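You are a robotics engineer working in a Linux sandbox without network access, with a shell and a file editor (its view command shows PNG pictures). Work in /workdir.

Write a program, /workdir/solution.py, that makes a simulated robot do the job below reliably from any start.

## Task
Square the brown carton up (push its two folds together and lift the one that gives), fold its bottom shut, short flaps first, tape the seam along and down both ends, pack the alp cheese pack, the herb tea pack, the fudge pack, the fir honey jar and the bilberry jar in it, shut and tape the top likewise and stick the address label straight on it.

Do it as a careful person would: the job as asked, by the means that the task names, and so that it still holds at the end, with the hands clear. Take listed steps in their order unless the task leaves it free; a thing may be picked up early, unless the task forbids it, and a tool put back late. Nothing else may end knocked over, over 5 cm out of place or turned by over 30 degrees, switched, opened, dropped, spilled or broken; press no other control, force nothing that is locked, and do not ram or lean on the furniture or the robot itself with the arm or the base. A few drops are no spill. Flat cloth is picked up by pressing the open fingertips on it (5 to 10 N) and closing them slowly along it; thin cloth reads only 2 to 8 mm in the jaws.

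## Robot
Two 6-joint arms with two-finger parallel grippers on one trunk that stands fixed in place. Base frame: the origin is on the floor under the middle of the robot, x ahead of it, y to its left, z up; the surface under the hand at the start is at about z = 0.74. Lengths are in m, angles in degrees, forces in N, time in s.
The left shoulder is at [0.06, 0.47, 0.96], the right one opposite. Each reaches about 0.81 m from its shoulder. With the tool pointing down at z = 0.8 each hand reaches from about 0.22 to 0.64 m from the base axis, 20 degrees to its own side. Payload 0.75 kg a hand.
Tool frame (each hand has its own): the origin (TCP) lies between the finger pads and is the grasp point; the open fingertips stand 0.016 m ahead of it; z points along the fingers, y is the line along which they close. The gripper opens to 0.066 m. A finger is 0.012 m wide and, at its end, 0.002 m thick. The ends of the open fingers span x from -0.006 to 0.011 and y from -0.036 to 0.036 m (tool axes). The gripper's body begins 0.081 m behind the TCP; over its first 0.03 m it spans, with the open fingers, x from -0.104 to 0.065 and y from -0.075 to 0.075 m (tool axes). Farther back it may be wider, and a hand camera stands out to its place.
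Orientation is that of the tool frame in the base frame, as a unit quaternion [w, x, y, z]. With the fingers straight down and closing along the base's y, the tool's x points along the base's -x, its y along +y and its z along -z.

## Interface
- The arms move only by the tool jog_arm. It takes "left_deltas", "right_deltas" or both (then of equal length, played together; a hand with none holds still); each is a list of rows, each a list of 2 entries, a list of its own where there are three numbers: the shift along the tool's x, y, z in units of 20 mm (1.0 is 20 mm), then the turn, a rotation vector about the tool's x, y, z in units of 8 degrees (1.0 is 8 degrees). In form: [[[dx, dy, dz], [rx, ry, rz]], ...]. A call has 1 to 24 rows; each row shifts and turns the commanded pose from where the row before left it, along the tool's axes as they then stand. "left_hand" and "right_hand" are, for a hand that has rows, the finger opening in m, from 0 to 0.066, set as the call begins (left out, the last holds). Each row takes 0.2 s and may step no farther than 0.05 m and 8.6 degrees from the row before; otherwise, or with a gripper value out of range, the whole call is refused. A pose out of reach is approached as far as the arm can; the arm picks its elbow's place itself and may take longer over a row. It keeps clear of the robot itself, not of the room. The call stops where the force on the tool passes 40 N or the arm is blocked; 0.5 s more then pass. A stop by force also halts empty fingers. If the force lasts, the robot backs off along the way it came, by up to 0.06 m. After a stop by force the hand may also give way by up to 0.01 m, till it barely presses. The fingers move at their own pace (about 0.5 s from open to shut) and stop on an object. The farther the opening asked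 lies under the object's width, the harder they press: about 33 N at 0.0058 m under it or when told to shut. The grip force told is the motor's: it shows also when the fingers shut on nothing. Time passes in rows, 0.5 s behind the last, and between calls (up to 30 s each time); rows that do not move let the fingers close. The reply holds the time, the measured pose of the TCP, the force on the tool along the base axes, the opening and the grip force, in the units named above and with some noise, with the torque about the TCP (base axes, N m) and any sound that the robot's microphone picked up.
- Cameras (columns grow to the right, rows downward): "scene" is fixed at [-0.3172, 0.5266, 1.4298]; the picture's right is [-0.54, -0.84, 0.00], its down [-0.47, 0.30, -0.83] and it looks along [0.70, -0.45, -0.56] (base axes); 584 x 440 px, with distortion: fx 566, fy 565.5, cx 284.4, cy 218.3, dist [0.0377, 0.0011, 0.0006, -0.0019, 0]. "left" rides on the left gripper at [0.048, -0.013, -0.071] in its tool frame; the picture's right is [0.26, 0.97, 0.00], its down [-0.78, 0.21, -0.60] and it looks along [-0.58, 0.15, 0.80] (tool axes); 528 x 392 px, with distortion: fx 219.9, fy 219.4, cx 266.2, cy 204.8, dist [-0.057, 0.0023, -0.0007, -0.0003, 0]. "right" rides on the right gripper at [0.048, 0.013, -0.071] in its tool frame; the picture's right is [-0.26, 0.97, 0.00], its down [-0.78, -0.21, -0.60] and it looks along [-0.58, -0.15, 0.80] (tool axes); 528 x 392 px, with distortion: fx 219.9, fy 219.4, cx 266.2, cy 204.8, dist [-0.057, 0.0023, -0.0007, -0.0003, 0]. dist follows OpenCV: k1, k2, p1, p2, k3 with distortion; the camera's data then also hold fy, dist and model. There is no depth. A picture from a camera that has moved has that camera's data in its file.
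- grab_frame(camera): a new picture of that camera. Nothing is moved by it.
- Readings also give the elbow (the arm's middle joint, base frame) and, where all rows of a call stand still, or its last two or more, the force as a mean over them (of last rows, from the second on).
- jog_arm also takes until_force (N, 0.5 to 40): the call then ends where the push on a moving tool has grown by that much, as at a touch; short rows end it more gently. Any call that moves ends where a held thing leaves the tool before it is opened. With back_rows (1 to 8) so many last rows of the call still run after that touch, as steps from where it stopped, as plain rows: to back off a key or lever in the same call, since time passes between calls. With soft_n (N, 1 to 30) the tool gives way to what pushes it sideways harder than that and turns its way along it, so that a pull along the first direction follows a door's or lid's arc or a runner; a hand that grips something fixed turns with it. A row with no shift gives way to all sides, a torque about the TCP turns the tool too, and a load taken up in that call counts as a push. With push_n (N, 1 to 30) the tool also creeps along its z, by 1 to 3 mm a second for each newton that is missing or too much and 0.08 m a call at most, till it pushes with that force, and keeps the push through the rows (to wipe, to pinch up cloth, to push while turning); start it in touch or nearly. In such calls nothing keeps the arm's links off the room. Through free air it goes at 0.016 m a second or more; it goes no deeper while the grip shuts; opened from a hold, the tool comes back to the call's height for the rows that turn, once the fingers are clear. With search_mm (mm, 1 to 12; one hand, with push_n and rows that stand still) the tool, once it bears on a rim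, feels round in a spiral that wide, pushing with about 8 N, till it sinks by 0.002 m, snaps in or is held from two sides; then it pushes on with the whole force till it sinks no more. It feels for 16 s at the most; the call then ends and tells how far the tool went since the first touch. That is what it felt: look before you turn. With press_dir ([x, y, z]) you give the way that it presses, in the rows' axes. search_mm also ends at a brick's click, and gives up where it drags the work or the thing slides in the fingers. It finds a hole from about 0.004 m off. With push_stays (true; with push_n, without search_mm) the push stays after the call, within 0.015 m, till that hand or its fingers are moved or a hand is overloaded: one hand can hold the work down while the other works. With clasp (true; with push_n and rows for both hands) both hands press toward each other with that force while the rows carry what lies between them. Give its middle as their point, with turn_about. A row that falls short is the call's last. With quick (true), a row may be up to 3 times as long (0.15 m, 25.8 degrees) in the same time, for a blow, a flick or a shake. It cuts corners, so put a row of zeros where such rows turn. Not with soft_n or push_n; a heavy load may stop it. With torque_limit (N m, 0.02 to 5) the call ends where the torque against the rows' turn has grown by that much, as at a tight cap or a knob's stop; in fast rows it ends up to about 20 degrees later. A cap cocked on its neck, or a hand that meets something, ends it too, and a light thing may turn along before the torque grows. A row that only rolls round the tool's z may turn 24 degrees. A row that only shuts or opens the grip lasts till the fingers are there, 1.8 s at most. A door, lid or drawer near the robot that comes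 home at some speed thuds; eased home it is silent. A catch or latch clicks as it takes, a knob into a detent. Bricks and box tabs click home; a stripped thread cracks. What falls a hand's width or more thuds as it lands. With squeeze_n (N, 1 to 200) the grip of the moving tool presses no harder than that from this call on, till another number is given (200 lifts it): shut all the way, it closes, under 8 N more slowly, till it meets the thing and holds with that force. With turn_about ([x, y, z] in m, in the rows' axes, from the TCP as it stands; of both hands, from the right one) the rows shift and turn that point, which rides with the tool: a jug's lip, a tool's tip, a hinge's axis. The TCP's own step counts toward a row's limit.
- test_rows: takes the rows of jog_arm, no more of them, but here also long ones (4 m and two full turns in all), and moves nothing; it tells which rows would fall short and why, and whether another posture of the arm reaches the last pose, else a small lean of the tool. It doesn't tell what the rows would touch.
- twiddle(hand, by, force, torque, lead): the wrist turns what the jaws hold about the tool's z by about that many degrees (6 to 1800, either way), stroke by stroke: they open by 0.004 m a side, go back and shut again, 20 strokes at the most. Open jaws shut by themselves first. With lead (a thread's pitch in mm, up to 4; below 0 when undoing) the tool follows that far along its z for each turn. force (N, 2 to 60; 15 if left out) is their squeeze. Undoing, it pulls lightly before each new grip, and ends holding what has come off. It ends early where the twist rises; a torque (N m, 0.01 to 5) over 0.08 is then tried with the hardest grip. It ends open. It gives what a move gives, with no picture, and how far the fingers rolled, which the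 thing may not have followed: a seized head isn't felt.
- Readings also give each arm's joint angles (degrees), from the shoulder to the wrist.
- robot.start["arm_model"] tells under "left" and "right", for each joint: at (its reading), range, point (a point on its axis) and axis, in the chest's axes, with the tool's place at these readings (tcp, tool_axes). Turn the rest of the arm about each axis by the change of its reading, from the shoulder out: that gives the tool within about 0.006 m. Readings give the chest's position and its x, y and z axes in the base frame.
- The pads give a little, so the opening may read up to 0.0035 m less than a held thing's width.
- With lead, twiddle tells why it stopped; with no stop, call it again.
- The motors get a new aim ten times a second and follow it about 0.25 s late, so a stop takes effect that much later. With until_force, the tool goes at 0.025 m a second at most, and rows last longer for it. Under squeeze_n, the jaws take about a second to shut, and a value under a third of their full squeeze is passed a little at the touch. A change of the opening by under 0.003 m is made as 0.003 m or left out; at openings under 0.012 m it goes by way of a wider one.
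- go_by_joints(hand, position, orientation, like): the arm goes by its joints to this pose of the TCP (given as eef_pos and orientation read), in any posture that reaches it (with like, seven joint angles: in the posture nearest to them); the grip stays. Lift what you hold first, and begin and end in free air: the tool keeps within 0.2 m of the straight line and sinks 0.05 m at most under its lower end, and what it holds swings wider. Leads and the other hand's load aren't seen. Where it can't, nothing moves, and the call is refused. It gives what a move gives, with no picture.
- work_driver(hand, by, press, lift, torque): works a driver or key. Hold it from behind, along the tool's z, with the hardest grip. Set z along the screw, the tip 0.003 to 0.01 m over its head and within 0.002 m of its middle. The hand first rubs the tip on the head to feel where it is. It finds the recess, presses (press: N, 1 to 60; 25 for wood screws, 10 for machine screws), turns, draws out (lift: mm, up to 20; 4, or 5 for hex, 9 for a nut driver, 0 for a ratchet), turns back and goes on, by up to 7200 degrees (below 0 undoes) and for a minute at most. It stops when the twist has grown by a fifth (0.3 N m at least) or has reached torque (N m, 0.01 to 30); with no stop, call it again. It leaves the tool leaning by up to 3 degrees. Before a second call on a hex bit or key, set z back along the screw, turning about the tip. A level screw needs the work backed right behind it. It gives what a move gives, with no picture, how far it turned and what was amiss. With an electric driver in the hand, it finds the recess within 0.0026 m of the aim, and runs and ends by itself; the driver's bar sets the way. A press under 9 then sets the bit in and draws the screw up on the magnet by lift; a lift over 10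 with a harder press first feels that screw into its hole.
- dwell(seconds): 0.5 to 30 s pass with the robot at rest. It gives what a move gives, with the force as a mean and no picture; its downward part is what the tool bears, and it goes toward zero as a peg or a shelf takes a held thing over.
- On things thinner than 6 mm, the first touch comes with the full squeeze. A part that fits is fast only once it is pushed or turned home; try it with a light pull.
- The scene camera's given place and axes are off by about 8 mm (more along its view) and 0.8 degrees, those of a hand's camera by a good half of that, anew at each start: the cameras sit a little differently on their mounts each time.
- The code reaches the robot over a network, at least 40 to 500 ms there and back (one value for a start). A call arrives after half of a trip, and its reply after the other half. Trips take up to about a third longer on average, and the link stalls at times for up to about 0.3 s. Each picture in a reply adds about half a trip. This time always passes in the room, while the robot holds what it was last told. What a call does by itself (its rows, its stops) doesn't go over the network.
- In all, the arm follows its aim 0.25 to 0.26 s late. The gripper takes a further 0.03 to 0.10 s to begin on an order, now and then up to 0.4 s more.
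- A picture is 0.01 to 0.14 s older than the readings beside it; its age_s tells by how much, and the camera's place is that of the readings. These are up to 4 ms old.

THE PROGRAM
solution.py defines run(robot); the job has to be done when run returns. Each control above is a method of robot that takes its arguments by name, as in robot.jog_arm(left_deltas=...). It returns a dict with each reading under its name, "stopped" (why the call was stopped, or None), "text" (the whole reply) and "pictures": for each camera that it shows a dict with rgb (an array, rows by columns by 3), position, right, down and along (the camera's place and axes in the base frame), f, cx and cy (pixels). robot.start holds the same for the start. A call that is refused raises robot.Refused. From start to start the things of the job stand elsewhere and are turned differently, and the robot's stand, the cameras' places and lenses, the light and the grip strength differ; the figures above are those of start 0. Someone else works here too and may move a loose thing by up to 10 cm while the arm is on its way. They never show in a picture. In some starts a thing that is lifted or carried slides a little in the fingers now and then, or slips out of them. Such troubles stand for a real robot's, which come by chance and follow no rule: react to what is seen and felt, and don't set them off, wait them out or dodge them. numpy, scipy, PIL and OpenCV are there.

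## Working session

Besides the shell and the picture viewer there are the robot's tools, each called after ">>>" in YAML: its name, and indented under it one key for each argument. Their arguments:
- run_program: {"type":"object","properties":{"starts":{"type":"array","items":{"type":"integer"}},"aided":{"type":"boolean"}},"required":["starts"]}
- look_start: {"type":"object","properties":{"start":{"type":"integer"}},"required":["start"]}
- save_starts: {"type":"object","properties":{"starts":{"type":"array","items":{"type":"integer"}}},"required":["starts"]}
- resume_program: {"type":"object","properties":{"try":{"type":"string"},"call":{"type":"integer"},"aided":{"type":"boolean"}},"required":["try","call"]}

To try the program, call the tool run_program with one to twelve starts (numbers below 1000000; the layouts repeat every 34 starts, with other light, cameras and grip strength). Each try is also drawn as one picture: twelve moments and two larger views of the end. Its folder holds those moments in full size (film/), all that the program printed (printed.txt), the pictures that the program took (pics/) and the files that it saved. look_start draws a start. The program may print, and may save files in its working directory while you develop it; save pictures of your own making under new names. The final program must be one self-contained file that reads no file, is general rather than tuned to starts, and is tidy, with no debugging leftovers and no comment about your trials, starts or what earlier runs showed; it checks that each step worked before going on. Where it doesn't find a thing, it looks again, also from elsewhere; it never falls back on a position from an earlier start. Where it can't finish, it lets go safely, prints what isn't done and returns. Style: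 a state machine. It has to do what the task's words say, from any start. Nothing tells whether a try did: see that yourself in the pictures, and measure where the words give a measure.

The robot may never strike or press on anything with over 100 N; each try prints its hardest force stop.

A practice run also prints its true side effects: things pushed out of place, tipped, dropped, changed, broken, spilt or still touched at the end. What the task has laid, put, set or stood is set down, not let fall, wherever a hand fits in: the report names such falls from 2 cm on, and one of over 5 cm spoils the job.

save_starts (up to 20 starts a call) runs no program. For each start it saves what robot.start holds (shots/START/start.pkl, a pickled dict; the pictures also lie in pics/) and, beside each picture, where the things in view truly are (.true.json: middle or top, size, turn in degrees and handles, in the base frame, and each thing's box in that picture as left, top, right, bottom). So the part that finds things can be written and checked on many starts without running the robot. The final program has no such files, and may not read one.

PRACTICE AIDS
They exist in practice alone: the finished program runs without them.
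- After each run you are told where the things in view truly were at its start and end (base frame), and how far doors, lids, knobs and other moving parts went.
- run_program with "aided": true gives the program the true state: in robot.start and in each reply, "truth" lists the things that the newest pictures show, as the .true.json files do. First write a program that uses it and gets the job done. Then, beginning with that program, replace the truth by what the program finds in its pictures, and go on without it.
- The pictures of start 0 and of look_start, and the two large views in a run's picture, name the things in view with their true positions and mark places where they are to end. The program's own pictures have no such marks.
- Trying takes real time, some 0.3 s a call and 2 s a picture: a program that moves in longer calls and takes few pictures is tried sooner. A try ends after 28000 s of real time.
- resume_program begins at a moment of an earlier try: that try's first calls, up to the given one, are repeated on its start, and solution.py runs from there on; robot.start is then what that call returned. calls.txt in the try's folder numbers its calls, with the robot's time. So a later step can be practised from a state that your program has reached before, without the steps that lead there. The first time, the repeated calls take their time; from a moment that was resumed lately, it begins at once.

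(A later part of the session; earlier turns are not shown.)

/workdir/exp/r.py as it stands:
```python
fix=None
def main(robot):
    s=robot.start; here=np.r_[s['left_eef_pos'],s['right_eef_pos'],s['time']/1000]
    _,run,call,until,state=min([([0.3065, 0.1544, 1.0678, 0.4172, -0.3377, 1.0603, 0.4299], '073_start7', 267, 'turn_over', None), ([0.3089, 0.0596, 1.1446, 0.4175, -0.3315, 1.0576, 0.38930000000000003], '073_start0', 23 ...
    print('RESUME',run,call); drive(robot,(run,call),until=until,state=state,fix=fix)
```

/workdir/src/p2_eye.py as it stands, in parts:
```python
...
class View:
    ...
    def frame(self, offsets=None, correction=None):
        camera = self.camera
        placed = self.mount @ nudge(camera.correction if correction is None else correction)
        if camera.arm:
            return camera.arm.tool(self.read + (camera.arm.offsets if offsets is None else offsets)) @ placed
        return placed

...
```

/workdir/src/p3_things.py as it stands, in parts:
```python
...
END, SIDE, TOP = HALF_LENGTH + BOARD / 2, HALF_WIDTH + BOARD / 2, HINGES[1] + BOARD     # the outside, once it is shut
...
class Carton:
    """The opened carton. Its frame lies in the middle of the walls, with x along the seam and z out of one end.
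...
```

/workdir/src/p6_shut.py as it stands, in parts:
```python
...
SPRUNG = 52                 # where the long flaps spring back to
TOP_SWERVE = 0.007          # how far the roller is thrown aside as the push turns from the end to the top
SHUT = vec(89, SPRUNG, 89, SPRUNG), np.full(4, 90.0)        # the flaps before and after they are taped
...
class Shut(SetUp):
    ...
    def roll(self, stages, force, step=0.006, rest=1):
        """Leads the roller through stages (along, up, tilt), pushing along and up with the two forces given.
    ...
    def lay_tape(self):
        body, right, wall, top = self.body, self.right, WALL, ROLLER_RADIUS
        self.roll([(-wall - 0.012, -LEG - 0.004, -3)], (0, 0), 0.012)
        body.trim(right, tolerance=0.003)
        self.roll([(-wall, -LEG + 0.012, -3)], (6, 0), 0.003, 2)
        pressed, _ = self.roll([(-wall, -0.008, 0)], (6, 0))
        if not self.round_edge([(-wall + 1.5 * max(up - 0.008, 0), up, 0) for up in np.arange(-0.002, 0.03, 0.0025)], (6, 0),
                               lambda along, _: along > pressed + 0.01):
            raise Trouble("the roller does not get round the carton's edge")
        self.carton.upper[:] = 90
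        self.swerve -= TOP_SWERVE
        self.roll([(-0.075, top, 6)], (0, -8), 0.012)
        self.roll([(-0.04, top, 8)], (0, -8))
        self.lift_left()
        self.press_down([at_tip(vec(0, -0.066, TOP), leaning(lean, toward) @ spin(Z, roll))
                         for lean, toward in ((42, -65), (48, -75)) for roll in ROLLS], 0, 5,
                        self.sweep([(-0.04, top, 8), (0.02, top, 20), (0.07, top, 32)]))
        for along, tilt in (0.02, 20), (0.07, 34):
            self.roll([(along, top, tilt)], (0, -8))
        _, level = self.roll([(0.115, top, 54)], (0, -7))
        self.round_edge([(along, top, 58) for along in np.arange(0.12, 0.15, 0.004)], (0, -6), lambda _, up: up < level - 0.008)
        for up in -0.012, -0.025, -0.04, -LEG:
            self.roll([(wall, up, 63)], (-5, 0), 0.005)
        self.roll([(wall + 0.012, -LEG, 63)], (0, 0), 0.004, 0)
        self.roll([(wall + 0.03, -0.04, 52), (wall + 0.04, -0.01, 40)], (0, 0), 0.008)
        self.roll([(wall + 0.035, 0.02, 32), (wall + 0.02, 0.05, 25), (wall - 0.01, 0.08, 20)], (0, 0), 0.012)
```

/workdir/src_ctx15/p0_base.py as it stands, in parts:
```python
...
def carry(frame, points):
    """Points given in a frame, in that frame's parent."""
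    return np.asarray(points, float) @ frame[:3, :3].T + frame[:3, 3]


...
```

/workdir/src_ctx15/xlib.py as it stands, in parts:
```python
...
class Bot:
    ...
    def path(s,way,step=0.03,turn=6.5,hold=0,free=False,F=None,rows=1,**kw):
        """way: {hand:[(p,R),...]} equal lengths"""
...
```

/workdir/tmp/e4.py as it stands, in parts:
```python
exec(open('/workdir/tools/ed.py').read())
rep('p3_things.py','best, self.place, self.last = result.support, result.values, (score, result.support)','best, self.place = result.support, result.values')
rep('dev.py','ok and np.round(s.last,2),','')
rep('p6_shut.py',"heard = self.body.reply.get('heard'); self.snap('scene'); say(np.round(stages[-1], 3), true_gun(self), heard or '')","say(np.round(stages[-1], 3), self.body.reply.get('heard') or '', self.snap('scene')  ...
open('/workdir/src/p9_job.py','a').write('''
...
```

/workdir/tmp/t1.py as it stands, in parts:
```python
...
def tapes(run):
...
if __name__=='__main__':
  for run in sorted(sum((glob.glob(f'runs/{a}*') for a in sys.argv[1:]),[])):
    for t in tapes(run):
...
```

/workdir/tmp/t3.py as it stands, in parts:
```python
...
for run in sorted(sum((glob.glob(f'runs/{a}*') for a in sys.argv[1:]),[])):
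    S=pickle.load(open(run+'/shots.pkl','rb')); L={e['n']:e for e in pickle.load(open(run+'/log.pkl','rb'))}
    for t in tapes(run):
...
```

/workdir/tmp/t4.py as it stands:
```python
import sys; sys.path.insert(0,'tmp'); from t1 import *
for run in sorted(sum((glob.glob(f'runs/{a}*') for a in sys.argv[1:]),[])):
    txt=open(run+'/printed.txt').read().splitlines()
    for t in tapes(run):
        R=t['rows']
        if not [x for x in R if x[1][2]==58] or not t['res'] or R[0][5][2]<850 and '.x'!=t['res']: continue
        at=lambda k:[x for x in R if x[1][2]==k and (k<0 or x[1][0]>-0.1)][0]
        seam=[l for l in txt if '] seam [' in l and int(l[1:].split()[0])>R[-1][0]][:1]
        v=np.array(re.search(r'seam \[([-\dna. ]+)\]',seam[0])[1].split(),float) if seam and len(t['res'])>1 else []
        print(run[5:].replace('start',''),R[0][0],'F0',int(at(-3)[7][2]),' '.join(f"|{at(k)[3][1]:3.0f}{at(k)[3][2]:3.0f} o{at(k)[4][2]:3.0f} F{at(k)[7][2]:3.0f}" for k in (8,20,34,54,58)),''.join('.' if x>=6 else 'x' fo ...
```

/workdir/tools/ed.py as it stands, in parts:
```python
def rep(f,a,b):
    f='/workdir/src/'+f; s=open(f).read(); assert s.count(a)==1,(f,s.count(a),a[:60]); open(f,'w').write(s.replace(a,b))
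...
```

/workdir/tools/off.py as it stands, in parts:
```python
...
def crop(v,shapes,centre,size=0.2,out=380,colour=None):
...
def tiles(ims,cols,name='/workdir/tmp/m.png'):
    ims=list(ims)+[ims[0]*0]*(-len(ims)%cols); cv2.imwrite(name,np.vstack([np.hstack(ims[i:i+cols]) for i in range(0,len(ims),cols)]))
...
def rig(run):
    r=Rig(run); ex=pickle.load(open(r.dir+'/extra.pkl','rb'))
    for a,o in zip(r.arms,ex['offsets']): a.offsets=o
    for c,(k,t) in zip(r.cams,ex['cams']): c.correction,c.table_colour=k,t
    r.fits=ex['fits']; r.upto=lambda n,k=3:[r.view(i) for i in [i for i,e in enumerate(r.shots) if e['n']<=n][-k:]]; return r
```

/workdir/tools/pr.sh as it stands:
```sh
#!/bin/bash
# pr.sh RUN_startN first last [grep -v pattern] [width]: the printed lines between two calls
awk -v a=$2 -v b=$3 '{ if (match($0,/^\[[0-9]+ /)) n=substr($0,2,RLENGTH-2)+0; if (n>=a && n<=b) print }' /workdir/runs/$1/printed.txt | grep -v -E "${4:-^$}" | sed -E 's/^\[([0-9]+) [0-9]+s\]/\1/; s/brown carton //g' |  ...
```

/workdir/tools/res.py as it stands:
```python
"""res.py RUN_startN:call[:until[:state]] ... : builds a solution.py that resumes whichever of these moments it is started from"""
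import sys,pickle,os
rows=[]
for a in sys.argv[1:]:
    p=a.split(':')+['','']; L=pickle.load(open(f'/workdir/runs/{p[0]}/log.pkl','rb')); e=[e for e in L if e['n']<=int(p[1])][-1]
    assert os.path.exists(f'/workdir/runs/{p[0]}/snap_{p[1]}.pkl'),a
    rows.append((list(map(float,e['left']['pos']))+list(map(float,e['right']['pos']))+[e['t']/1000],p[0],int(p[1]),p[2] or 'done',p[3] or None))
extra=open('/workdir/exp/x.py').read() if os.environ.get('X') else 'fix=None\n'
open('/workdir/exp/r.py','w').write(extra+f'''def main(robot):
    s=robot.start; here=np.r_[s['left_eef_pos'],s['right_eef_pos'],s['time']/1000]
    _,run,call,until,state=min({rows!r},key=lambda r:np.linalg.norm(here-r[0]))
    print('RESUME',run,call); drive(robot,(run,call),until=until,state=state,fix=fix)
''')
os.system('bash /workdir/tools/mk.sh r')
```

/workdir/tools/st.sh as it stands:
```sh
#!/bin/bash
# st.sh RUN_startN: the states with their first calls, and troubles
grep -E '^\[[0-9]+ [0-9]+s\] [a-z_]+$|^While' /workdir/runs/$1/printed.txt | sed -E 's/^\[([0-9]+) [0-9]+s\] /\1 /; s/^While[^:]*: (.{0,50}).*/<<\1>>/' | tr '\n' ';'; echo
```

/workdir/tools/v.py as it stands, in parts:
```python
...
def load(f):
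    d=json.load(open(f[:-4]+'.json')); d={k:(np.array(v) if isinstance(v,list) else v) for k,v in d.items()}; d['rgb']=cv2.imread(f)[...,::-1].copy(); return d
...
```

>>> resume_program:
  try: "073_start7"
  call: 267
  aided: true

```text
start 7: the program ran to its end; ended at 720 s after 217 calls; force stops 0; side effects: none; picture: runs/074_start7/film.png
truly, at the start (base frame, m): brown carton middle [0.444, 0.122, 0.742], turned -85.0 degrees; alp cheese pack middle [0.327, 0.489, 0.761], turned 155.0 degrees; brown carton inside top [0.394, 0.117, 0.828], turned -85.0 degrees; herb tea pack middle [0.355, 0.345, 0.762], turned 125.0 degrees; fudge pack middle [0.512, 0.517, 0.756], turned -175.0 degrees; fir honey jar middle [0.497, 0.349, 0.764], turned 45.0 degrees; bilberry jar middle [0.249, 0.34, 0.764], turned 5.0 degrees; address label middle [0.255, -0.421, 0.815], turned -99.0 degrees; label feeder middle [0.281, -0.425, 0.777], turned -99.0 degrees; red tape gun middle [0.431, -0.259, 0.769], turned 1.0 degrees; brown carton left bottom flap middle [0.346, 0.147, 0.749], turned to 0.0 degrees (shut 90.0, open 0.0); brown carton left wall middle [0.44, 0.156, 0.749], turned to 2.0 degrees (shut 90.0, open 0.0); brown carton left top flap middle [0.535, 0.165, 0.749], turned to 0.0 degrees (shut 90.0, open 0.0); brown carton front bottom flap middle [0.345, 0.112, 0.742], turned to 0.0 degrees (shut 90.0, open 0.0)
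truly, at the end (base frame, m): brown carton middle [0.308, -0.133, 0.881], turned -25.0 degrees; alp cheese pack middle [0.327, 0.489, 0.761], turned 155.0 degrees; brown carton inside top [0.344, -0.054, 0.931], turned -25.0 degrees; herb tea pack middle [0.355, 0.345, 0.762], turned 125.0 degrees; fudge pack middle [0.512, 0.517, 0.756], turned -175.0 degrees; fir honey jar middle [0.497, 0.349, 0.764], turned 45.0 degrees; bilberry jar middle [0.249, 0.34, 0.764], turned 5.0 degrees; address label middle [0.255, -0.421, 0.815], turned -99.0 degrees; brown carton right bottom flap middle [0.419, -0.087, 0.933], turned to 90.0 degrees (shut 90.0, open 0.0); brown carton left bottom flap middle [0.275, -0.024, 0.933], turned to 90.0 degrees (shut 90.0, open 0.0); brown carton left wall middle [0.236, -0.004, 0.881], turned to 87.8 degrees (shut 90.0, open 0.0); brown carton right wall middle [0.458, -0.106, 0.881], turned to 87.8 degrees (shut 90.0, open 0.0); brown carton back bottom flap middle [0.368, -0.017, 0.937], turned to 90.3 degrees (shut 90.0, open 0.0); brown carton front bottom flap middle [0.326, -0.094, 0.937], turned to 90.2 degrees (shut 90.0, open 0.0); brown carton back wall middle [0.386, 0.022, 0.881], turned to 92.2 degrees (shut 90.0, open 0.0); brown carton left top flap middle [0.236, -0.004, 0.787], turned to 0.0 degrees (shut 90.0, open 0.0)
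truly, parts that move: brown carton left bottom flap turns from 90 (shut) to 0 (open) degrees: 0 at the start, 0 to 139.7 on the way, 90 at the end; brown carton left wall turns from 90 (shut) to 0 (open) degrees: 2 at the start, 2 to 135 on the way, 87.8 at the end; brown carton left top flap turns from 90 (shut) to 0 (open) degrees: 0 at the start, 0 to 0 on the way, 0 at the end; brown carton front bottom flap turns from 90 (shut) to 0 (open) degrees: 0 at the start, -1.4 to 90.3 on the way, 90.2 at the end; brown carton front top flap turns from 90 (shut) to 0 (open) degrees: 0 at the start, 0 to 2.5 on the way, 0.8 at the end; brown carton right bottom flap turns from 90 (shut) to 0 (open) degrees: -0 at the start, -0 to 147.6 on the way, 90 at the end; brown carton back bottom flap turns from 90 (shut) to 0 (open) degrees: 0 at the start, -2.6 to 90.3 on the way, 90.3 at the end; brown carton back wall turns from 90 (shut) to 0 (open) degrees: 178 at the start, 45 to 178 on the way, 92.2 at the end
```

```bash
cd /workdir; ls runs | tail -3; bash tools/st.sh 074_start7; python3 tmp/t4.py 074_start7; bash tools/pr.sh 074_start7 267 350 'confirm|box \[0' 170
```

```text
073_start8
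073_start9
074_start7
267 tape;345 return_gun;351 check_tape;<<there is not enough tape on the near end.>>;365 place_for_taping;383 fetch_gun;395 tape;467 return_gun;473 check_tape;484 end;
074_7 279 F0 -2 |  6 16 o 12 F  8 |  4 16 o 11 F  7 |  6 15 o  3 F -0 |  5 13 o -4 F -2 |  2 14 o -3 F -2 ...................
074_7 407 F0 -2 |  4 16 o 11 F 10 |  9 17 o 10 F  8 |  7 15 o  2 F  0 |  6 14 o -3 F -1 |  5 13 o -4 F -3 ...................
267 tape
274 gun [47.301 0.005 -0.007 0 0 -0.001 0.266 0.042 0.226] 0.57 266 true [-178 5 -8] own [-175 -4 -14] box [346 -58 881] 156 49 F [2 4 -5] [-5 2 1]
279 [-0.148 -0.058 -3 ] true [-148 2 -58] own [-145 2 -64] box [346 -57 881] 156 90 F [-5 -8 -2] [-5 4 17]
282 [-0.136 -0.042 -3 ] rip true [-137 -0 -40] own [-114 -3 -39] box [346 -56 881] 157 90 F [-7 -4 -5] [-1 1 18]
284 [-0.136 -0.008 0 ] rip true [-136 1 -10] own [-112 -2 -9] box [345 -57 882] 156 90 F [-3 -0 -9] [1 -0 18]
286 [-0.136 -0.002 0 ] true [-135 -1 -1] own [-111 -4 -0] box [345 -56 882] 156 90 F [1 5 -8] [-0 1 16]
288 [-0.136 0 0 ] true [-135 -1 4] own [-111 -3 5] box [345 -56 882] 156 90 F [-3 1 -5] [-1 -0 17]
290 [-0.136 0.003 0 ] rip true [-133 0 6] own [-110 -2 7] box [345 -56 882] 156 90 F [-2 3 -6] [-2 1 16]
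292 [-0.136 0.006 0 ] true [-133 -0 6] own [-109 -2 8] box [345 -56 882] 156 90 F [-2 3 -6] [-3 1 15]
294 [-0.136 0.008 0 ] true [-131 -1 10] own [-107 -2 11] box [345 -56 882] 156 90 F [2 5 -7] [-2 1 15]
296 [-0.132 0.01 0 ] true [-127 1 15] own [-104 1 15] box [345 -56 882] 156 90 F [-7 -6 2] [-3 2 16]
298 [-0.128 0.013 0 ] true [-88 2 20] own [-86 -1 18] box [346 -56 882] 156 90 F [-0 1 -8] [-3 1 14]
300 [-0.075 0.012 6 ] rip true [-80 4 16] own [-78 -0 13] box [346 -56 881] 156 90 F [-3 -5 9] [-1 -1 14]
302 [-0.04 0.012 8 ] rip true [-47 6 16] own [-45 1 12] box [346 -56 881] 156 90 F [-2 -3 8] [-2 -0 16]
310 [0.02 0.012 20 ] rip, rip, rip true [8 4 16] own [11 0 11] box [346 -57 881] 156 90 F [-1 -5 7] [-2 1 11]
312 [0.07 0.012 34 ] rip, rip true [48 6 15] own [64 0 3] box [346 -57 881] 157 90 F [-3 4 -0] [-2 0 11]
314 [0.115 0.012 54 ] rip, rip true [100 5 13] own [112 -3 -4] box [346 -57 881] 157 90 F [-4 5 -2] [-1 0 10]
316 [0.12 0.012 58 ] true [107 2 14] own [117 -4 -3] box [346 -57 881] 157 90 F [-3 3 -2] [-1 0 10]
318 [0.124 0.012 58 ] true [109 2 14] own [120 -6 -3] box [346 -57 881] 157 90 F [-4 5 -2] [-2 0 10]
320 [0.128 0.012 58 ] true [115 -0 13] own [125 -6 -3] box [346 -57 881] 157 90 F [-4 3 -3] [-0 1 10]
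322 [0.132 0.012 58 ] true [118 2 13] own [128 -7 -3] box [346 -57 881] 157 90 F [-5 5 -3] [-2 1 11]
324 [0.136 0.012 58 ] true [122 2 14] own [133 -6 -3] box [346 -57 881] 157 90 F [-5 5 -3] [-1 1 9]
326 [0.14 0.012 58 ] true [126 1 14] own [137 -6 -3] box [346 -57 881] 157 90 F [-6 5 -3] [-2 1 10]
328 [0.144 0.012 58 ] true [146 7 -9] own [144 -5 -9] box [346 -57 881] 157 90 F [-5 4 -5] [-1 1 10]
330 [0.148 0.012 58 ] true [151 6 -11] own [148 -6 -10] box [346 -57 881] 157 90 F [-5 5 -5] [-1 0 10]
332 [0.136 -0.012 63 ] snap, rip true [141 23 -22] own [120 -7 -1] box [349 -57 881] 158 90 F [3 1 -4] [-4 1 7]
334 [0.136 -0.025 63 ] true [141 25 -29] own [119 -8 -9] box [350 -57 881] 158 90 F [6 2 -2] [-4 0 8]
336 [0.136 -0.04 63 ] rip true [142 28 -46] own [117 -9 -24] box [350 -57 881] 158 90 F [6 -1 -2] [-3 0 9]
338 [0.136 -0.054 63 ] true [142 27 -61] own [116 -10 -37] box [350 -57 881] 159 90 F [7 -0 -3] [-3 1 8]
340 [0.148 -0.054 63 ] true [158 22 -68] own [132 -15 -45] box [350 -57 881] 159 90 F [-6 5 -4] [-2 -1 10]
342 [0.176 -0.01 40 ] true [190 21 -22] own [167 -6 -14] box [350 -57 881] 159 90 F [1 -1 -7] [-2 -0 9]
344 [0.126 0.08 20 ] snap true [149 15 76] own [128 -9 76] box [350 -57 881] 159 90 F [1 -0 -7] [-2 0 9]
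345 return_gun
```

```bash
cd /workdir; cat tmp/t1.py | cut -c1-250; cat > tmp/t5.py <<'EOF'
import sys; sys.path.insert(0,'tmp'); from t1 import *
for run in sorted(set(sum((glob.glob(f'runs/{a}*') for a in sys.argv[1:]),[]))):
    for t in tapes(run):
        R=t['rows']; a=[x for x in R if x[1][2]==58]; b=[x for x in R if x[1][2]==63]
        if not a or len(b)<4: continue
        print(run[5:].replace('start',''),R[0][0],'B' if R[0][5][2]>850 else 'T',len(a),' '.join(f"|{x[3][0]:3.0f}{x[3][1]:3.0f}{x[3][2]:4.0f} o{x[4][1]:3.0f} {'S' if 'snap' in x[2] else ' '}" for x in (a[0],a[-1],b[0],b[3])),t['res'])
EOF
python3 tmp/t5.py 070 071 072 073 074
```

```text
import re,glob,sys,numpy as np
pat=re.compile(r'^\[(\d+) \d+s\] \[([-\d. ]+)\] ?(.*?) ?true \[([-\d. ]+)\] own \[([-\d. ]+)\] box \[([-\d. ]+)\] (-?\d+) (\d+) F \[([-\d. ]+)\]')
def tapes(run):
    out=[];cur=None
    for l in open(run+'/printed.txt'):
        if re.match(r'^\[\d+ \d+s\] gun ',l): cur=dict(gun=l,rows=[],res=''); out.append(cur)
        m=pat.match(l)
        if m and cur is not None:
            f=lambda s:np.array(s.split(),float); cur['rows'].append((int(m[1]),f(m[2]),m[3],f(m[4]),f(m[5]),f(m[6]),int(m[7]),f(m[9])))
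        if cur is not None and re.search(r'\] (far end|seam|near end) \[',l):
            v=np.array(re.search(r'\[([-\dna. ]+)\]\s*$',l)[1].split(),float); cur['res']+='x' if np.mean(v<6)>0.1 else '.'
    return out
if __name__=='__main__':
  for run in sorted(sum((glob.glob(f'runs/{a}*') for a in sys.argv[1:]),[])):
    for t in tapes(run):
        R=t['rows']; g=np.array(re.search(r'gun \[([-\d. e]+)\]',t['gun'])[1].split(),float); sup=re.search(r'gun \[[-\d. e]+\] ([\d.]+)',t['gun'])[1]
        if not R: print(run[5:],'droop',g[0].round(),sup); continue
        def at(tilt,last=False):
            r=[x for x in R if x[1][2]==tilt and (tilt<3 or x[1][0]>-0.1)]
            if not r: return '      -     '
            r=r[-1 if last else 0]; return f'{r[3][1]:3.0f}/{(r[3]-r[4])[1]:3.0f}/{(r[3]-r[4])[2]:3.0f} '
        sn=[f'{x[3][0]:.0f},{x[3][2]:.0f}' for x in R if 'snap' in x[2]]
        print(run[5:].replace('start',''),R[0][0],f'd{g[0]:.0f} s{sup}',R[0][5][:2].astype(int),R[0][6],at(0),at(8),at(34),at(54),at(58),at(63),sn,t['res'])
070_14 343 B 10 |114-15  13 o -6   |158-18  -1 o -6   |123-21  12 o -8   |114-20   8 o-14   
070_8 212 B 6 |113 -2  13 o -6   |144 -1  -7 o -4   |139 -1 -19 o -7   |139 -5 -55 o-11   x
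070_8 329 B 6 |113 12  14 o -7   |144 20  -5 o -5   |143 28  -6 o -6   |146 38 -43 o-11   x
070_8 432 B 5 |115 -1  14 o -6   |140  2  -4 o -4   |139  3 -14 o -7   |140 -2 -52 o-11   x
070_8 542 B 5 |113  2  13 o -6   |141  2  -4 o -4   |139 -0 -16 o -6   |138 -8 -51 o-11   x
071_13 183 B 7 |109 -2  13 o -6   |145  2  -6 o -4   |140 -5 -15 o -6   |140-12 -54 o-11   ...
071_13 581 T 7 |106 -1  14 o -6   |142  2  -7 o -4   |140  2 -18 o -7   |139 -3 -55 o-11   ...
071_16 418 B 8 |113  1  14 o -6   |155  1  -8 o -6   |139  6 -18 o -7   |139  0 -55 o-10   ...
071_16 845 T 7 |108  4  12 o -5   |149  0 -17 o -4   |139  1 -25 o-10   |138  1 -64 o-10   ...
071_20 258 B 6 |112  9  15 o -5   |143 12  -4 o -4   |142 26 -10 o -8   |143 35 -46 o -9   .x
071_20 362 B 6 |110  3  13 o -5   |140  1  -4 o -4   |141 -4  -8 o -7   |141 -4 -45 o -8   ...
071_27 317 B 5 |117  7  14 o -5   |142  6  -3 o -5   |140 10  -8 o -9   |140 10 -51 o-11   ...
071_27 724 T 6 |111 -4  14 o -4   |145 -4  -7 o -5   |138 -3 -14 o -7   |138 -5 -53 o-11   ...
071_3 221 B 5 |113  4  14 o -6   |143  7  -7 o -4   |141  6 -13 o -6   |140 -1 -51 o-12   ...
071_3 617 T 7 |108 -0  14 o -5   |142  3  -8 o -3   |140 -2 -18 o -8   |139 -1 -57 o -9   ...
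073_0 251 B 7 |106 11  14 o -5   |150 21 -10 o -6   |143 37 -21 o -8   |145 47 -58 o-12   .x
073_0 362 B 5 |112 -3  14 o -6   |142  2  -6 o -4   |139  6 -15 o -6   |140  2 -55 o-11   ...
073_0 774 T 6 |112-31  15 o -5   |142-29  -0 o -4   |142-34 -14 o -9   |143-37 -53 o-11   x
073_0 881 T 6 |108  1  13 o -5   |143  2  -9 o -3   |140  1 -19 o -8   |139 -4 -59 o-12 S ...
073_1 194 B 6 |114  1  14 o -7   |141  2  -1 o -4   |139 -2 -14 o -7   |139 -5 -50 o-10   ...
073_1 637 T 7 |107  1  14 o -5   |143 -0  -6 o -4   |139  3 -15 o-10   |139  5 -56 o-10 S ...
073_14 273 B 8 |102 11  15 o -5   |151 13 -18 o -4   |145 43 -11 o -6   |146 39 -49 o-11   x
073_14 388 B 8 |111  4  13 o -4   |148  1  -2 o -5   |140 -4 -13 o -7   |140 -4 -48 o -9   ...
073_14 777 T 7 |107  6  13 o -5   |145  6 -10 o -5   |140 17 -21 o -9   |140 18 -63 o-10 S ...
073_20 206 B 7 |106  4  13 o -5   |143  8  -6 o -4   |139  8 -14 o -6   |140  3 -54 o -9   ...
073_20 653 T 6 |107 -0  13 o -5   |142  2  -5 o -5   |138  1 -14 o -8   |138 -2 -53 o-11   ...
073_27 279 B 6 |111 -5  14 o -7   |141  5  -2 o -3   |140  8  -9 o -5   |141  5 -46 o-12   ...
073_27 684 T 6 |108 -1  15 o -6   |140  4  -2 o -4   |138  6 -15 o -8   |139  2 -53 o-13   ...
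073_5 322 B 6 |117 -1  15 o -7   |144  0   3 o -6   |140 -3  -3 o -6   |140 -8 -42 o-10   ...
073_6 220 B 5 |116  9  13 o -5   |141 17  -1 o -3   |143 31  -4 o -8   |145 42 -44 o -9   .x
073_6 328 B 6 |110  1  14 o -6   |139  2  -2 o -4   |139 -1 -15 o -4   |140 -5 -53 o -9   ...
073_6 716 T 8 |105  6  14 o -4   |146  4  -9 o -4   |141 22 -24 o -5   |141 23 -60 o-12   ...
073_7 279 B 8 |107 12  14 o -5   |153 11 -13 o -5   |141 21 -18 o -8   |144 32 -60 o -8   .x
073_7 409 B 8 |113 13  14 o -3   |157 15  -9 o -6   |141 19 -13 o -9   |142 26 -52 o -9   .x
073_7 521 B 8 |115 13  14 o -4   |151 14  -1 o -6   |140 24 -12 o -8   |141 27 -50 o -9   .x
073_7 646 B 8 |108  6  14 o -4   |154  4 -12 o -6   |138 13 -22 o -9 S |140 12 -62 o-10   ...
073_7 1068 T 8 |107 -1  13 o -5   |149 -1  -8 o -6   |140 15 -23 o -9   |142 19 -65 o-10 S ...
073_8 282 B 5 |114  4  14 o -6   |140  5  -5 o -3   |139  8 -16 o -5   |139  6 -52 o-12   ...
073_9 248 B 5 |112  1  14 o -5   |139  6  -3 o -4   |140  5 -14 o -6   |138 -1 -51 o-12   ...
073_9 656 T 8 |106  1  12 o -4   |128 -1  12 o -6   |104  1  13 o -6 S | 92 -7  14 o-16   ..x
073_9 782 T 8 |106 -0  13 o -4   |127 -2  12 o -6   |104 -0  13 o -6 S | 91 -7  12 o-15   ..x
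073_9 910 T 8 |106  2  13 o -4   |126 -0  14 o -5   |103 -0  13 o -5   | 90 -8  12 o-14   ..x
073_9 1036 T 8 |106 -2  13 o -6   |128 -1  12 o -6   |102  2  13 o -4   | 92 -9  13 o-17   ..x
074_7 279 B 8 |107  2  14 o -4   |151  6 -11 o -6   |141 23 -22 o -7 S |142 27 -61 o-10   ..x
074_7 407 B 7 |114  5  13 o -5   |152  7  -9 o -6   |140 21 -22 o -9   |140 21 -61 o -9   ...
```

```bash
cd /workdir; bash tools/pr.sh 074_start7 351 364 'confirm|box \[0' 170; cat > tmp/a.py <<'EOF'
exec(open('/workdir/tools/off.py').read())
import sys
ims=[]
for run,n in [(a.split(':')[0],int(a.split(':')[1])) for a in sys.argv[1:]]:
    r=rig(run); f=[f for f in r.fits if f['n']<=n][-1]; c=Carton(f['frame'],f['shear'],f['upper'],f['lower'])
    V=r.upto(n,7); print([(v.n,v.camera.name) for v in V])
    ims+=[crop(V[2],[],c.frame[:3,3]+0.05*Z,0.15,330),crop(V[3],[],carry(c.frame,(END,0,0.03)),0.1,330),crop(V[5],[],carry(c.frame,(-END,0,0.03)),0.1,330)]
tiles(ims,6 if len(ims)>9 else 3)
EOF
python3 tmp/a.py 074_start7:361 073_start7:364 073_start6:802
```

```text
351 check_tape
361 far end [32 32 34 37]
361 seam [69 64 64 64 64 64 65 65 65 64 61 58 56 59 60 62 64 65 18]
361 near end [1 24 71 71]
While trying to check the tape: there is not enough tape on the near end.
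361 TROUBLE [('check_tape', 2014)]
[(353, 'left'), (354, 'right'), (355, 'scene'), (357, 'left'), (358, 'scene'), (360, 'right'), (361, 'scene')]
[(355, 'left'), (356, 'right'), (357, 'scene'), (359, 'left'), (360, 'scene'), (362, 'right'), (363, 'scene')]
[(794, 'left'), (795, 'right'), (796, 'scene'), (798, 'left'), (799, 'scene'), (801, 'right'), (802, 'scene')]
```

View /workdir/tmp/m.png

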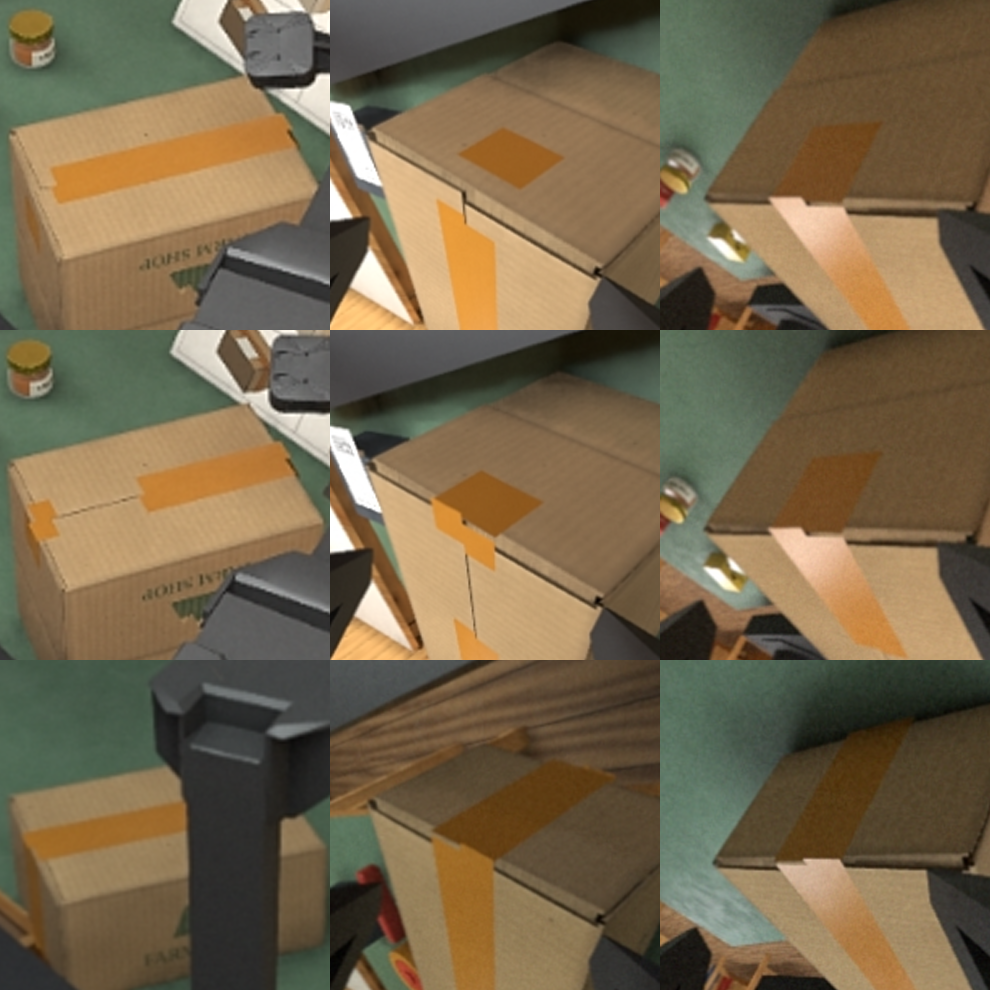

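```bash
cd /workdir; cat > tmp/t6.py <<'EOF'
import sys,pickle; sys.path.insert(0,'tmp'); from t1 import *
first=True
for run in sorted(set(sum((glob.glob(f'runs/{a}*') for a in sys.argv[1:]),[]))):
    S={e['n']:e for e in pickle.load(open(run+'/shots.pkl','rb'))}; txt=open(run+'/printed.txt').read().splitlines()
    for t in tapes(run):
        R=t['rows']
        if not [x for x in R if x[1][2]==63] or len(t['res'])<2 or R[0][5][2]<850: continue
        def g(x):
            T=[q for q in S[x[0]]['truth'] if q['name']=='red tape gun'][0]; return T
        if first: print(g(R[5])); first=False
        at=lambda k:[x for x in R if x[1][2]==k and (k<0 or x[1][0]>-0.1)][0]
        seam=[l for l in txt if '] seam [' in l and int(l[1:].split()[0])>R[-1][0]][:1]
        v=np.array(re.search(r'seam \[([-\dna. ]+)\]',seam[0])[1].split(),float)
        print(run[5:].replace('start',''),R[0][0],' '.join(f"|{at(k)[3][0]:3.0f}{at(k)[3][1]:3.0f} t{g(at(k)).get('tilt')} r{at(k)[2].count('rip')}" for k in (8,20,34,54,58)),sum(x[2].count('rip') for x in R if x[1][2]==58),''.join('.' if x>=30 else 'x' for x in v))
EOF
python3 tmp/t6.py 071 073 074
```

```text
{'name': 'red tape gun', 'centre': [0.503, -0.124, 1.082], 'size': [0.307, 0.125, 0.058], 'yaw': -62.0, 'tilt': 89, 'foot_top_z': [0.927, 1.237], 'handles': [[0.487, -0.114, 1.175]]}
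071_13 183 |-55  5 t89 r0 | -2  2 t89 r0 | 51  1 t89 r0 |102  0 t89 r0 |109 -2 t88 r0 0 ...................
071_16 418 |-43  8 t90 r0 | 12  8 t90 r0 | 56  4 t90 r0 |108  3 t90 r0 |113  1 t90 r0 0 ...................
071_20 258 |-53 11 t89 r0 |  4 10 t87 r0 | 53 11 t86 r0 |105  9 t86 r0 |112  9 t85 r0 0 .............xxxxx.
071_20 362 |-49 13 t90 r0 |  4 13 t89 r0 | 53  7 t88 r0 |103  4 t90 r0 |110  3 t90 r0 0 ...................
071_27 317 |-46 11 t89 r0 |  4 10 t87 r0 | 57  8 t86 r0 |110  7 t86 r0 |117  7 t86 r0 0 ...................
071_3 221 |-47  8 t89 r0 |  2  6 t88 r0 | 54  5 t87 r0 |105  8 t87 r0 |113  4 t87 r0 0 ...................
073_0 251 |-53  7 t90 r1 | -9  7 t87 r2 | 42 11 t83 r2 |101 12 t83 r0 |106 11 t83 r0 0 ..............xxxxx
073_0 362 |-48  9 t90 r1 |  9  5 t89 r3 | 58  1 t89 r2 |106 -1 t90 r3 |112 -3 t89 r0 0 ...................
073_1 194 |-48 11 t89 r1 |  6  8 t89 r3 | 56  4 t89 r2 |108  2 t89 r3 |114  1 t90 r0 0 ...................
073_14 388 |-46 11 t89 r0 | 10 11 t88 r3 | 56  7 t89 r2 |105  4 t90 r3 |111  4 t90 r0 0 ...................
073_20 206 |-51 11 t90 r0 |  4 10 t90 r2 | 47  7 t89 r1 | 99  7 t90 r3 |106  4 t90 r0 1 ...................
073_27 279 |-47  3 t90 r1 |  9  2 t90 r3 | 53 -4 t89 r2 |105 -4 t90 r2 |111 -5 t90 r1 1 ...................
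073_5 322 |-47  5 t89 r2 | 15  4 t90 r3 | 61  0 t90 r2 |114 -2 t90 r3 |117 -1 t90 r0 0 ...................
073_6 220 |-52 10 t89 r1 |  3  9 t87 r3 | 54 11 t84 r1 |109 13 t84 r0 |116  9 t84 r0 0 .............xxxxxx
073_6 328 |-51  9 t89 r1 |  9  6 t89 r3 | 51  3 t89 r2 |104 -0 t89 r2 |110  1 t89 r1 1 ...................
073_7 279 |-48 13 t89 r0 |  3 13 t88 r2 | 45 14 t85 r1 |101 13 t87 r0 |107 12 t87 r0 1 ...........xxxxxxxx
073_7 409 |-47 11 t89 r0 | 11 13 t89 r0 | 54 13 t87 r0 |108 13 t88 r0 |113 13 t87 r0 0 ...........xxxxxxx.
073_7 521 |-44 13 t89 r0 | 14 14 t88 r0 | 56 16 t87 r0 |106 15 t87 r0 |115 13 t87 r0 0 ...........xxxxxxx.
073_7 646 |-47  8 t90 r1 |  6 10 t90 r3 | 47  9 t89 r2 |102  6 t90 r2 |108  6 t90 r0 0 ...................
073_8 282 |-46 13 t90 r0 |  9 10 t89 r3 | 58  9 t88 r2 |107  6 t89 r3 |114  4 t89 r0 0 ...................
073_9 248 |-48  8 t89 r1 | 10  8 t89 r2 | 57  2 t89 r2 |107  1 t90 r3 |112  1 t90 r0 0 ...................
074_7 279 |-47  6 t90 r1 |  8  4 t90 r3 | 48  6 t89 r2 |100  5 t90 r2 |107  2 t90 r0 0 ..................x
074_7 407 |-45  4 t90 r1 |  9  9 t90 r3 | 54  7 t90 r2 |107  6 t90 r2 |114  5 t90 r0 0 ...................
```

```bash
cd /workdir; cat > tmp/e.py <<'EOF'
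exec(open('/workdir/tools/ed.py').read())
rep('p6_shut.py','''self.roll([(0.115, top, 54)], (0, -7))''','''self.roll([(0.115, top, 54)], (0, -8))''')
rep('p6_shut.py','''np.arange(0.12, 0.15, 0.004)], (0, -6)''','''np.arange(0.12, 0.156, 0.004)], (0, -7.5)''')
rep('p6_shut.py','''TOP_SWERVE = 0.007 ''','''TOP_SWERVE = 0.009 ''')
EOF
python3 tmp/e.py; python3 tools/res.py 073_start7:267:check_tape 073_start0:237:check_tape 073_start6:206:check_tape; sed -i "s/until=until,state=state,fix=fix)/until=until,state=state,fix=fix).check_tape()/" exp/r.py; bash tools/mk.sh r
```

```text
(no output)
```

>>> resume_program:
  try: "073_start7"
  call: 267
  aided: true

```text
start 7: the program ran to its end; ended at 543 s after 88 calls; force stops 0; side effects: none; picture: runs/075_start7/film.png
truly, at the start (base frame, m): brown carton middle [0.444, 0.122, 0.742], turned -85.0 degrees; alp cheese pack middle [0.327, 0.489, 0.761], turned 155.0 degrees; brown carton inside top [0.394, 0.117, 0.828], turned -85.0 degrees; herb tea pack middle [0.355, 0.345, 0.762], turned 125.0 degrees; fudge pack middle [0.512, 0.517, 0.756], turned -175.0 degrees; fir honey jar middle [0.497, 0.349, 0.764], turned 45.0 degrees; bilberry jar middle [0.249, 0.34, 0.764], turned 5.0 degrees; address label middle [0.255, -0.421, 0.815], turned -99.0 degrees; label feeder middle [0.281, -0.425, 0.777], turned -99.0 degrees; red tape gun middle [0.431, -0.259, 0.769], turned 1.0 degrees; brown carton left bottom flap middle [0.346, 0.147, 0.749], turned to 0.0 degrees (shut 90.0, open 0.0); brown carton left wall middle [0.44, 0.156, 0.749], turned to 2.0 degrees (shut 90.0, open 0.0); brown carton left top flap middle [0.535, 0.165, 0.749], turned to 0.0 degrees (shut 90.0,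 open 0.0); brown carton front bottom flap middle [0.345, 0.112, 0.742], turned to 0.0 degrees (shut 90.0, open 0.0)
truly, at the end (base frame, m): brown carton middle [0.317, -0.134, 0.881], turned -20.0 degrees; alp cheese pack middle [0.327, 0.489, 0.761], turned 155.0 degrees; brown carton inside top [0.346, -0.052, 0.931], turned -20.0 degrees; herb tea pack middle [0.355, 0.345, 0.762], turned 125.0 degrees; fudge pack middle [0.512, 0.517, 0.756], turned -175.0 degrees; fir honey jar middle [0.497, 0.349, 0.764], turned 45.0 degrees; bilberry jar middle [0.249, 0.34, 0.764], turned 5.0 degrees; address label middle [0.255, -0.421, 0.815], turned -99.0 degrees; brown carton right bottom flap middle [0.424, -0.078, 0.933], turned to 90.0 degrees (shut 90.0, open 0.0); brown carton left bottom flap middle [0.275, -0.028, 0.933], turned to 90.0 degrees (shut 90.0, open 0.0); brown carton right wall middle [0.464, -0.094, 0.881], turned to 87.8 degrees (shut 90.0, open 0.0); brown carton left wall middle [0.234, -0.012, 0.881], turned to 87.8 degrees (shut 90.0, open 0.0); brown carton back bottom flap middle [0.367, -0.013, 0.937], turned to 90.3 degrees (shut 90.0, open 0.0); brown carton front bottom flap middle [0.332, -0.093, 0.937], turned to 90.2 degrees (shut 90.0, open 0.0); brown carton back wall middle [0.381, 0.028, 0.881], turned to 92.2 degrees (shut 90.0, open 0.0); brown carton left top flap middle [0.235, -0.012, 0.787], turned to 0.0 degrees (shut 90.0, open 0.0)
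truly, parts that move: brown carton left bottom flap turns from 90 (shut) to 0 (open) degrees: 0 at the start, 0 to 90 on the way, 90 at the end; brown carton left wall turns from 90 (shut) to 0 (open) degrees: 2 at the start, 2 to 87.8 on the way, 87.8 at the end; brown carton left top flap turns from 90 (shut) to 0 (open) degrees: 0 at the start, 0 to 0 on the way, 0 at the end; brown carton front bottom flap turns from 90 (shut) to 0 (open) degrees: 0 at the start, 0 to 90.3 on the way, 90.2 at the end; brown carton back bottom flap turns from 90 (shut) to 0 (open) degrees: 49.7 at the start, 49.7 to 90.3 on the way, 90.3 at the end; brown carton back wall turns from 90 (shut) to 0 (open) degrees: 92.3 at the start, 92.2 to 92.3 on the way, 92.2 at the end; brown carton right bottom flap turns from 90 (shut) to 0 (open) degrees: 89.8 at the start, 89.8 to 90 on the way, 90 at the end; brown carton right wall turns from 90 (shut) to 0 (open) degrees: 87.7 at the start, 87.7 to 87.8 on the way, 87.8 at the end
```

>>> resume_program:
  try: "073_start6"
  call: 206
  aided: true

```text
start 6: the program ran to its end; ended at 489 s after 87 calls; force stops 0; side effects: none; picture: runs/076_start6/film.png
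truly, at the start (base frame, m): brown carton middle [0.405, 0.048, 0.742], turned -78.0 degrees; alp cheese pack middle [0.362, 0.257, 0.761], turned 44.0 degrees; brown carton inside top [0.356, 0.038, 0.828], turned -78.0 degrees; herb tea pack middle [0.461, 0.297, 0.762], turned 86.0 degrees; fudge pack middle [0.639, 0.366, 0.756], turned 135.0 degrees; fir honey jar middle [0.365, 0.404, 0.764], turned 97.0 degrees; bilberry jar middle [0.533, 0.424, 0.764], turned -3.0 degrees; address label middle [0.413, -0.53, 0.815], turned -83.0 degrees; brown carton front bottom flap middle [0.308, 0.028, 0.742], turned to 0.0 degrees (shut 90.0, open 0.0); brown carton back bottom flap middle [0.343, -0.139, 0.752], turned to 0.0 degrees (shut 90.0, open 0.0); brown carton left bottom flap middle [0.305, 0.063, 0.749], turned to 0.0 degrees (shut 90.0, open 0.0); brown carton back wall middle [0.44, -0.119, 0.752], turned to 178.0 degrees (shut 90.0, open 0.0); brown carton left wall middle [0.398, 0.082, 0.749], turned to 2.0 degrees (shut 90.0, open 0.0); brown carton right bottom flap middle [0.354, -0.172, 0.745], turned to -0.0 degrees (shut 90.0, open 0.0); brown carton right wall middle [0.447, -0.153, 0.745], turned to 2.0 degrees (shut 90.0, open 0.0); brown carton front top flap middle [0.502, 0.068, 0.742], turned to 0.0 degrees (shut 90.0, open 0.0)
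truly, at the end (base frame, m): brown carton middle [0.314, -0.118, 0.881], turned -22.0 degrees; alp cheese pack middle [0.362, 0.257, 0.761], turned 44.0 degrees; brown carton inside top [0.346, -0.037, 0.931], turned -22.0 degrees; herb tea pack middle [0.461, 0.297, 0.762], turned 86.0 degrees; fudge pack middle [0.639, 0.366, 0.756], turned 135.0 degrees; fir honey jar middle [0.365, 0.404, 0.764], turned 97.0 degrees; bilberry jar middle [0.533, 0.424, 0.764], turned -3.0 degrees; address label middle [0.413, -0.53, 0.815], turned -83.0 degrees; brown carton right bottom flap middle [0.418, -0.066, 0.933], turned to 90.0 degrees (shut 90.0, open 0.0); brown carton left bottom flap middle [0.272, -0.007, 0.933], turned to 90.0 degrees (shut 90.0, open 0.0); brown carton right wall middle [0.458, -0.081, 0.881], turned to 90.6 degrees (shut 90.0, open 0.0); brown carton left wall middle [0.231, 0.008, 0.881], turned to 90.6 degrees (shut 90.0, open 0.0); brown carton back bottom flap middle [0.36, 0.004, 0.937], turned to 90.3 degrees (shut 90.0, open 0.0); brown carton front bottom flap middle [0.33, -0.078, 0.937], turned to 90.2 degrees (shut 90.0, open 0.0); brown carton back wall middle [0.376, 0.045, 0.881], turned to 89.4 degrees (shut 90.0, open 0.0); brown carton left top flap middle [0.231, 0.008, 0.787], turned to 0.0 degrees (shut 90.0, open 0.0)
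truly, parts that move: brown carton front bottom flap turns from 90 (shut) to 0 (open) degrees: 0 at the start, 0 to 90.3 on the way, 90.2 at the end; brown carton back bottom flap turns from 90 (shut) to 0 (open) degrees: 0 at the start, -2.6 to 90.3 on the way, 90.3 at the end; brown carton left bottom flap turns from 90 (shut) to 0 (open) degrees: 0 at the start, 0 to 148 on the way, 90 at the end; brown carton back wall turns from 90 (shut) to 0 (open) degrees: 178 at the start, 45 to 178 on the way, 89.4 at the end; brown carton left wall turns from 90 (shut) to 0 (open) degrees: 2 at the start, 2 to 135 on the way, 90.6 at the end; brown carton right bottom flap turns from 90 (shut) to 0 (open) degrees: -0 at the start, -0 to 147.5 on the way, 90 at the end; brown carton right wall turns from 90 (shut) to 0 (open) degrees: 2 at the start, 2 to 135 on the way, 90.6 at the end; brown carton front top flap turns from 90 (shut) to 0 (open) degrees: 0 at the start, 0 to 3.1 on the way, 0.8 at the end
```

```bash
cd /workdir; python3 tmp/t4.py 075 076;  python3 tmp/t5.py 075 076; python3 tmp/t6.py 075 076 | tail -n +2
```

```text
075_7 279 F0 -2 |  6 16 o 12 F  9 |  8 17 o 11 F  7 |  5 15 o  3 F  1 |  5 14 o -4 F -1 |  7 13 o -5 F -1 ...................
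076_6 220 F0 -2 |  3 16 o 11 F  8 |  3 16 o  9 F  7 | -1 15 o  7 F  2 | -1 15 o  0 F  1 | -2 14 o -0 F  0 ...................
075_7 279 B 7 |107  7  13 o -4   |152 11 -17 o -5   |141 23 -20 o -8   |143 27 -59 o-11   ...
076_6 220 B 5 |113 -2  14 o -6   |143  4  -8 o -2   |140  7 -12 o -9   |143 18 -50 o-11   ...
075_7 279 |-46  6 t89 r1 |  7  8 t89 r3 | 50  5 t89 r2 |101  5 t90 r2 |107  7 t90 r0 1 ...................
076_6 220 |-51  3 t89 r1 |  4  3 t88 r3 | 57 -1 t89 r2 |106 -1 t89 r3 |113 -2 t89 r0 0 ...................
```

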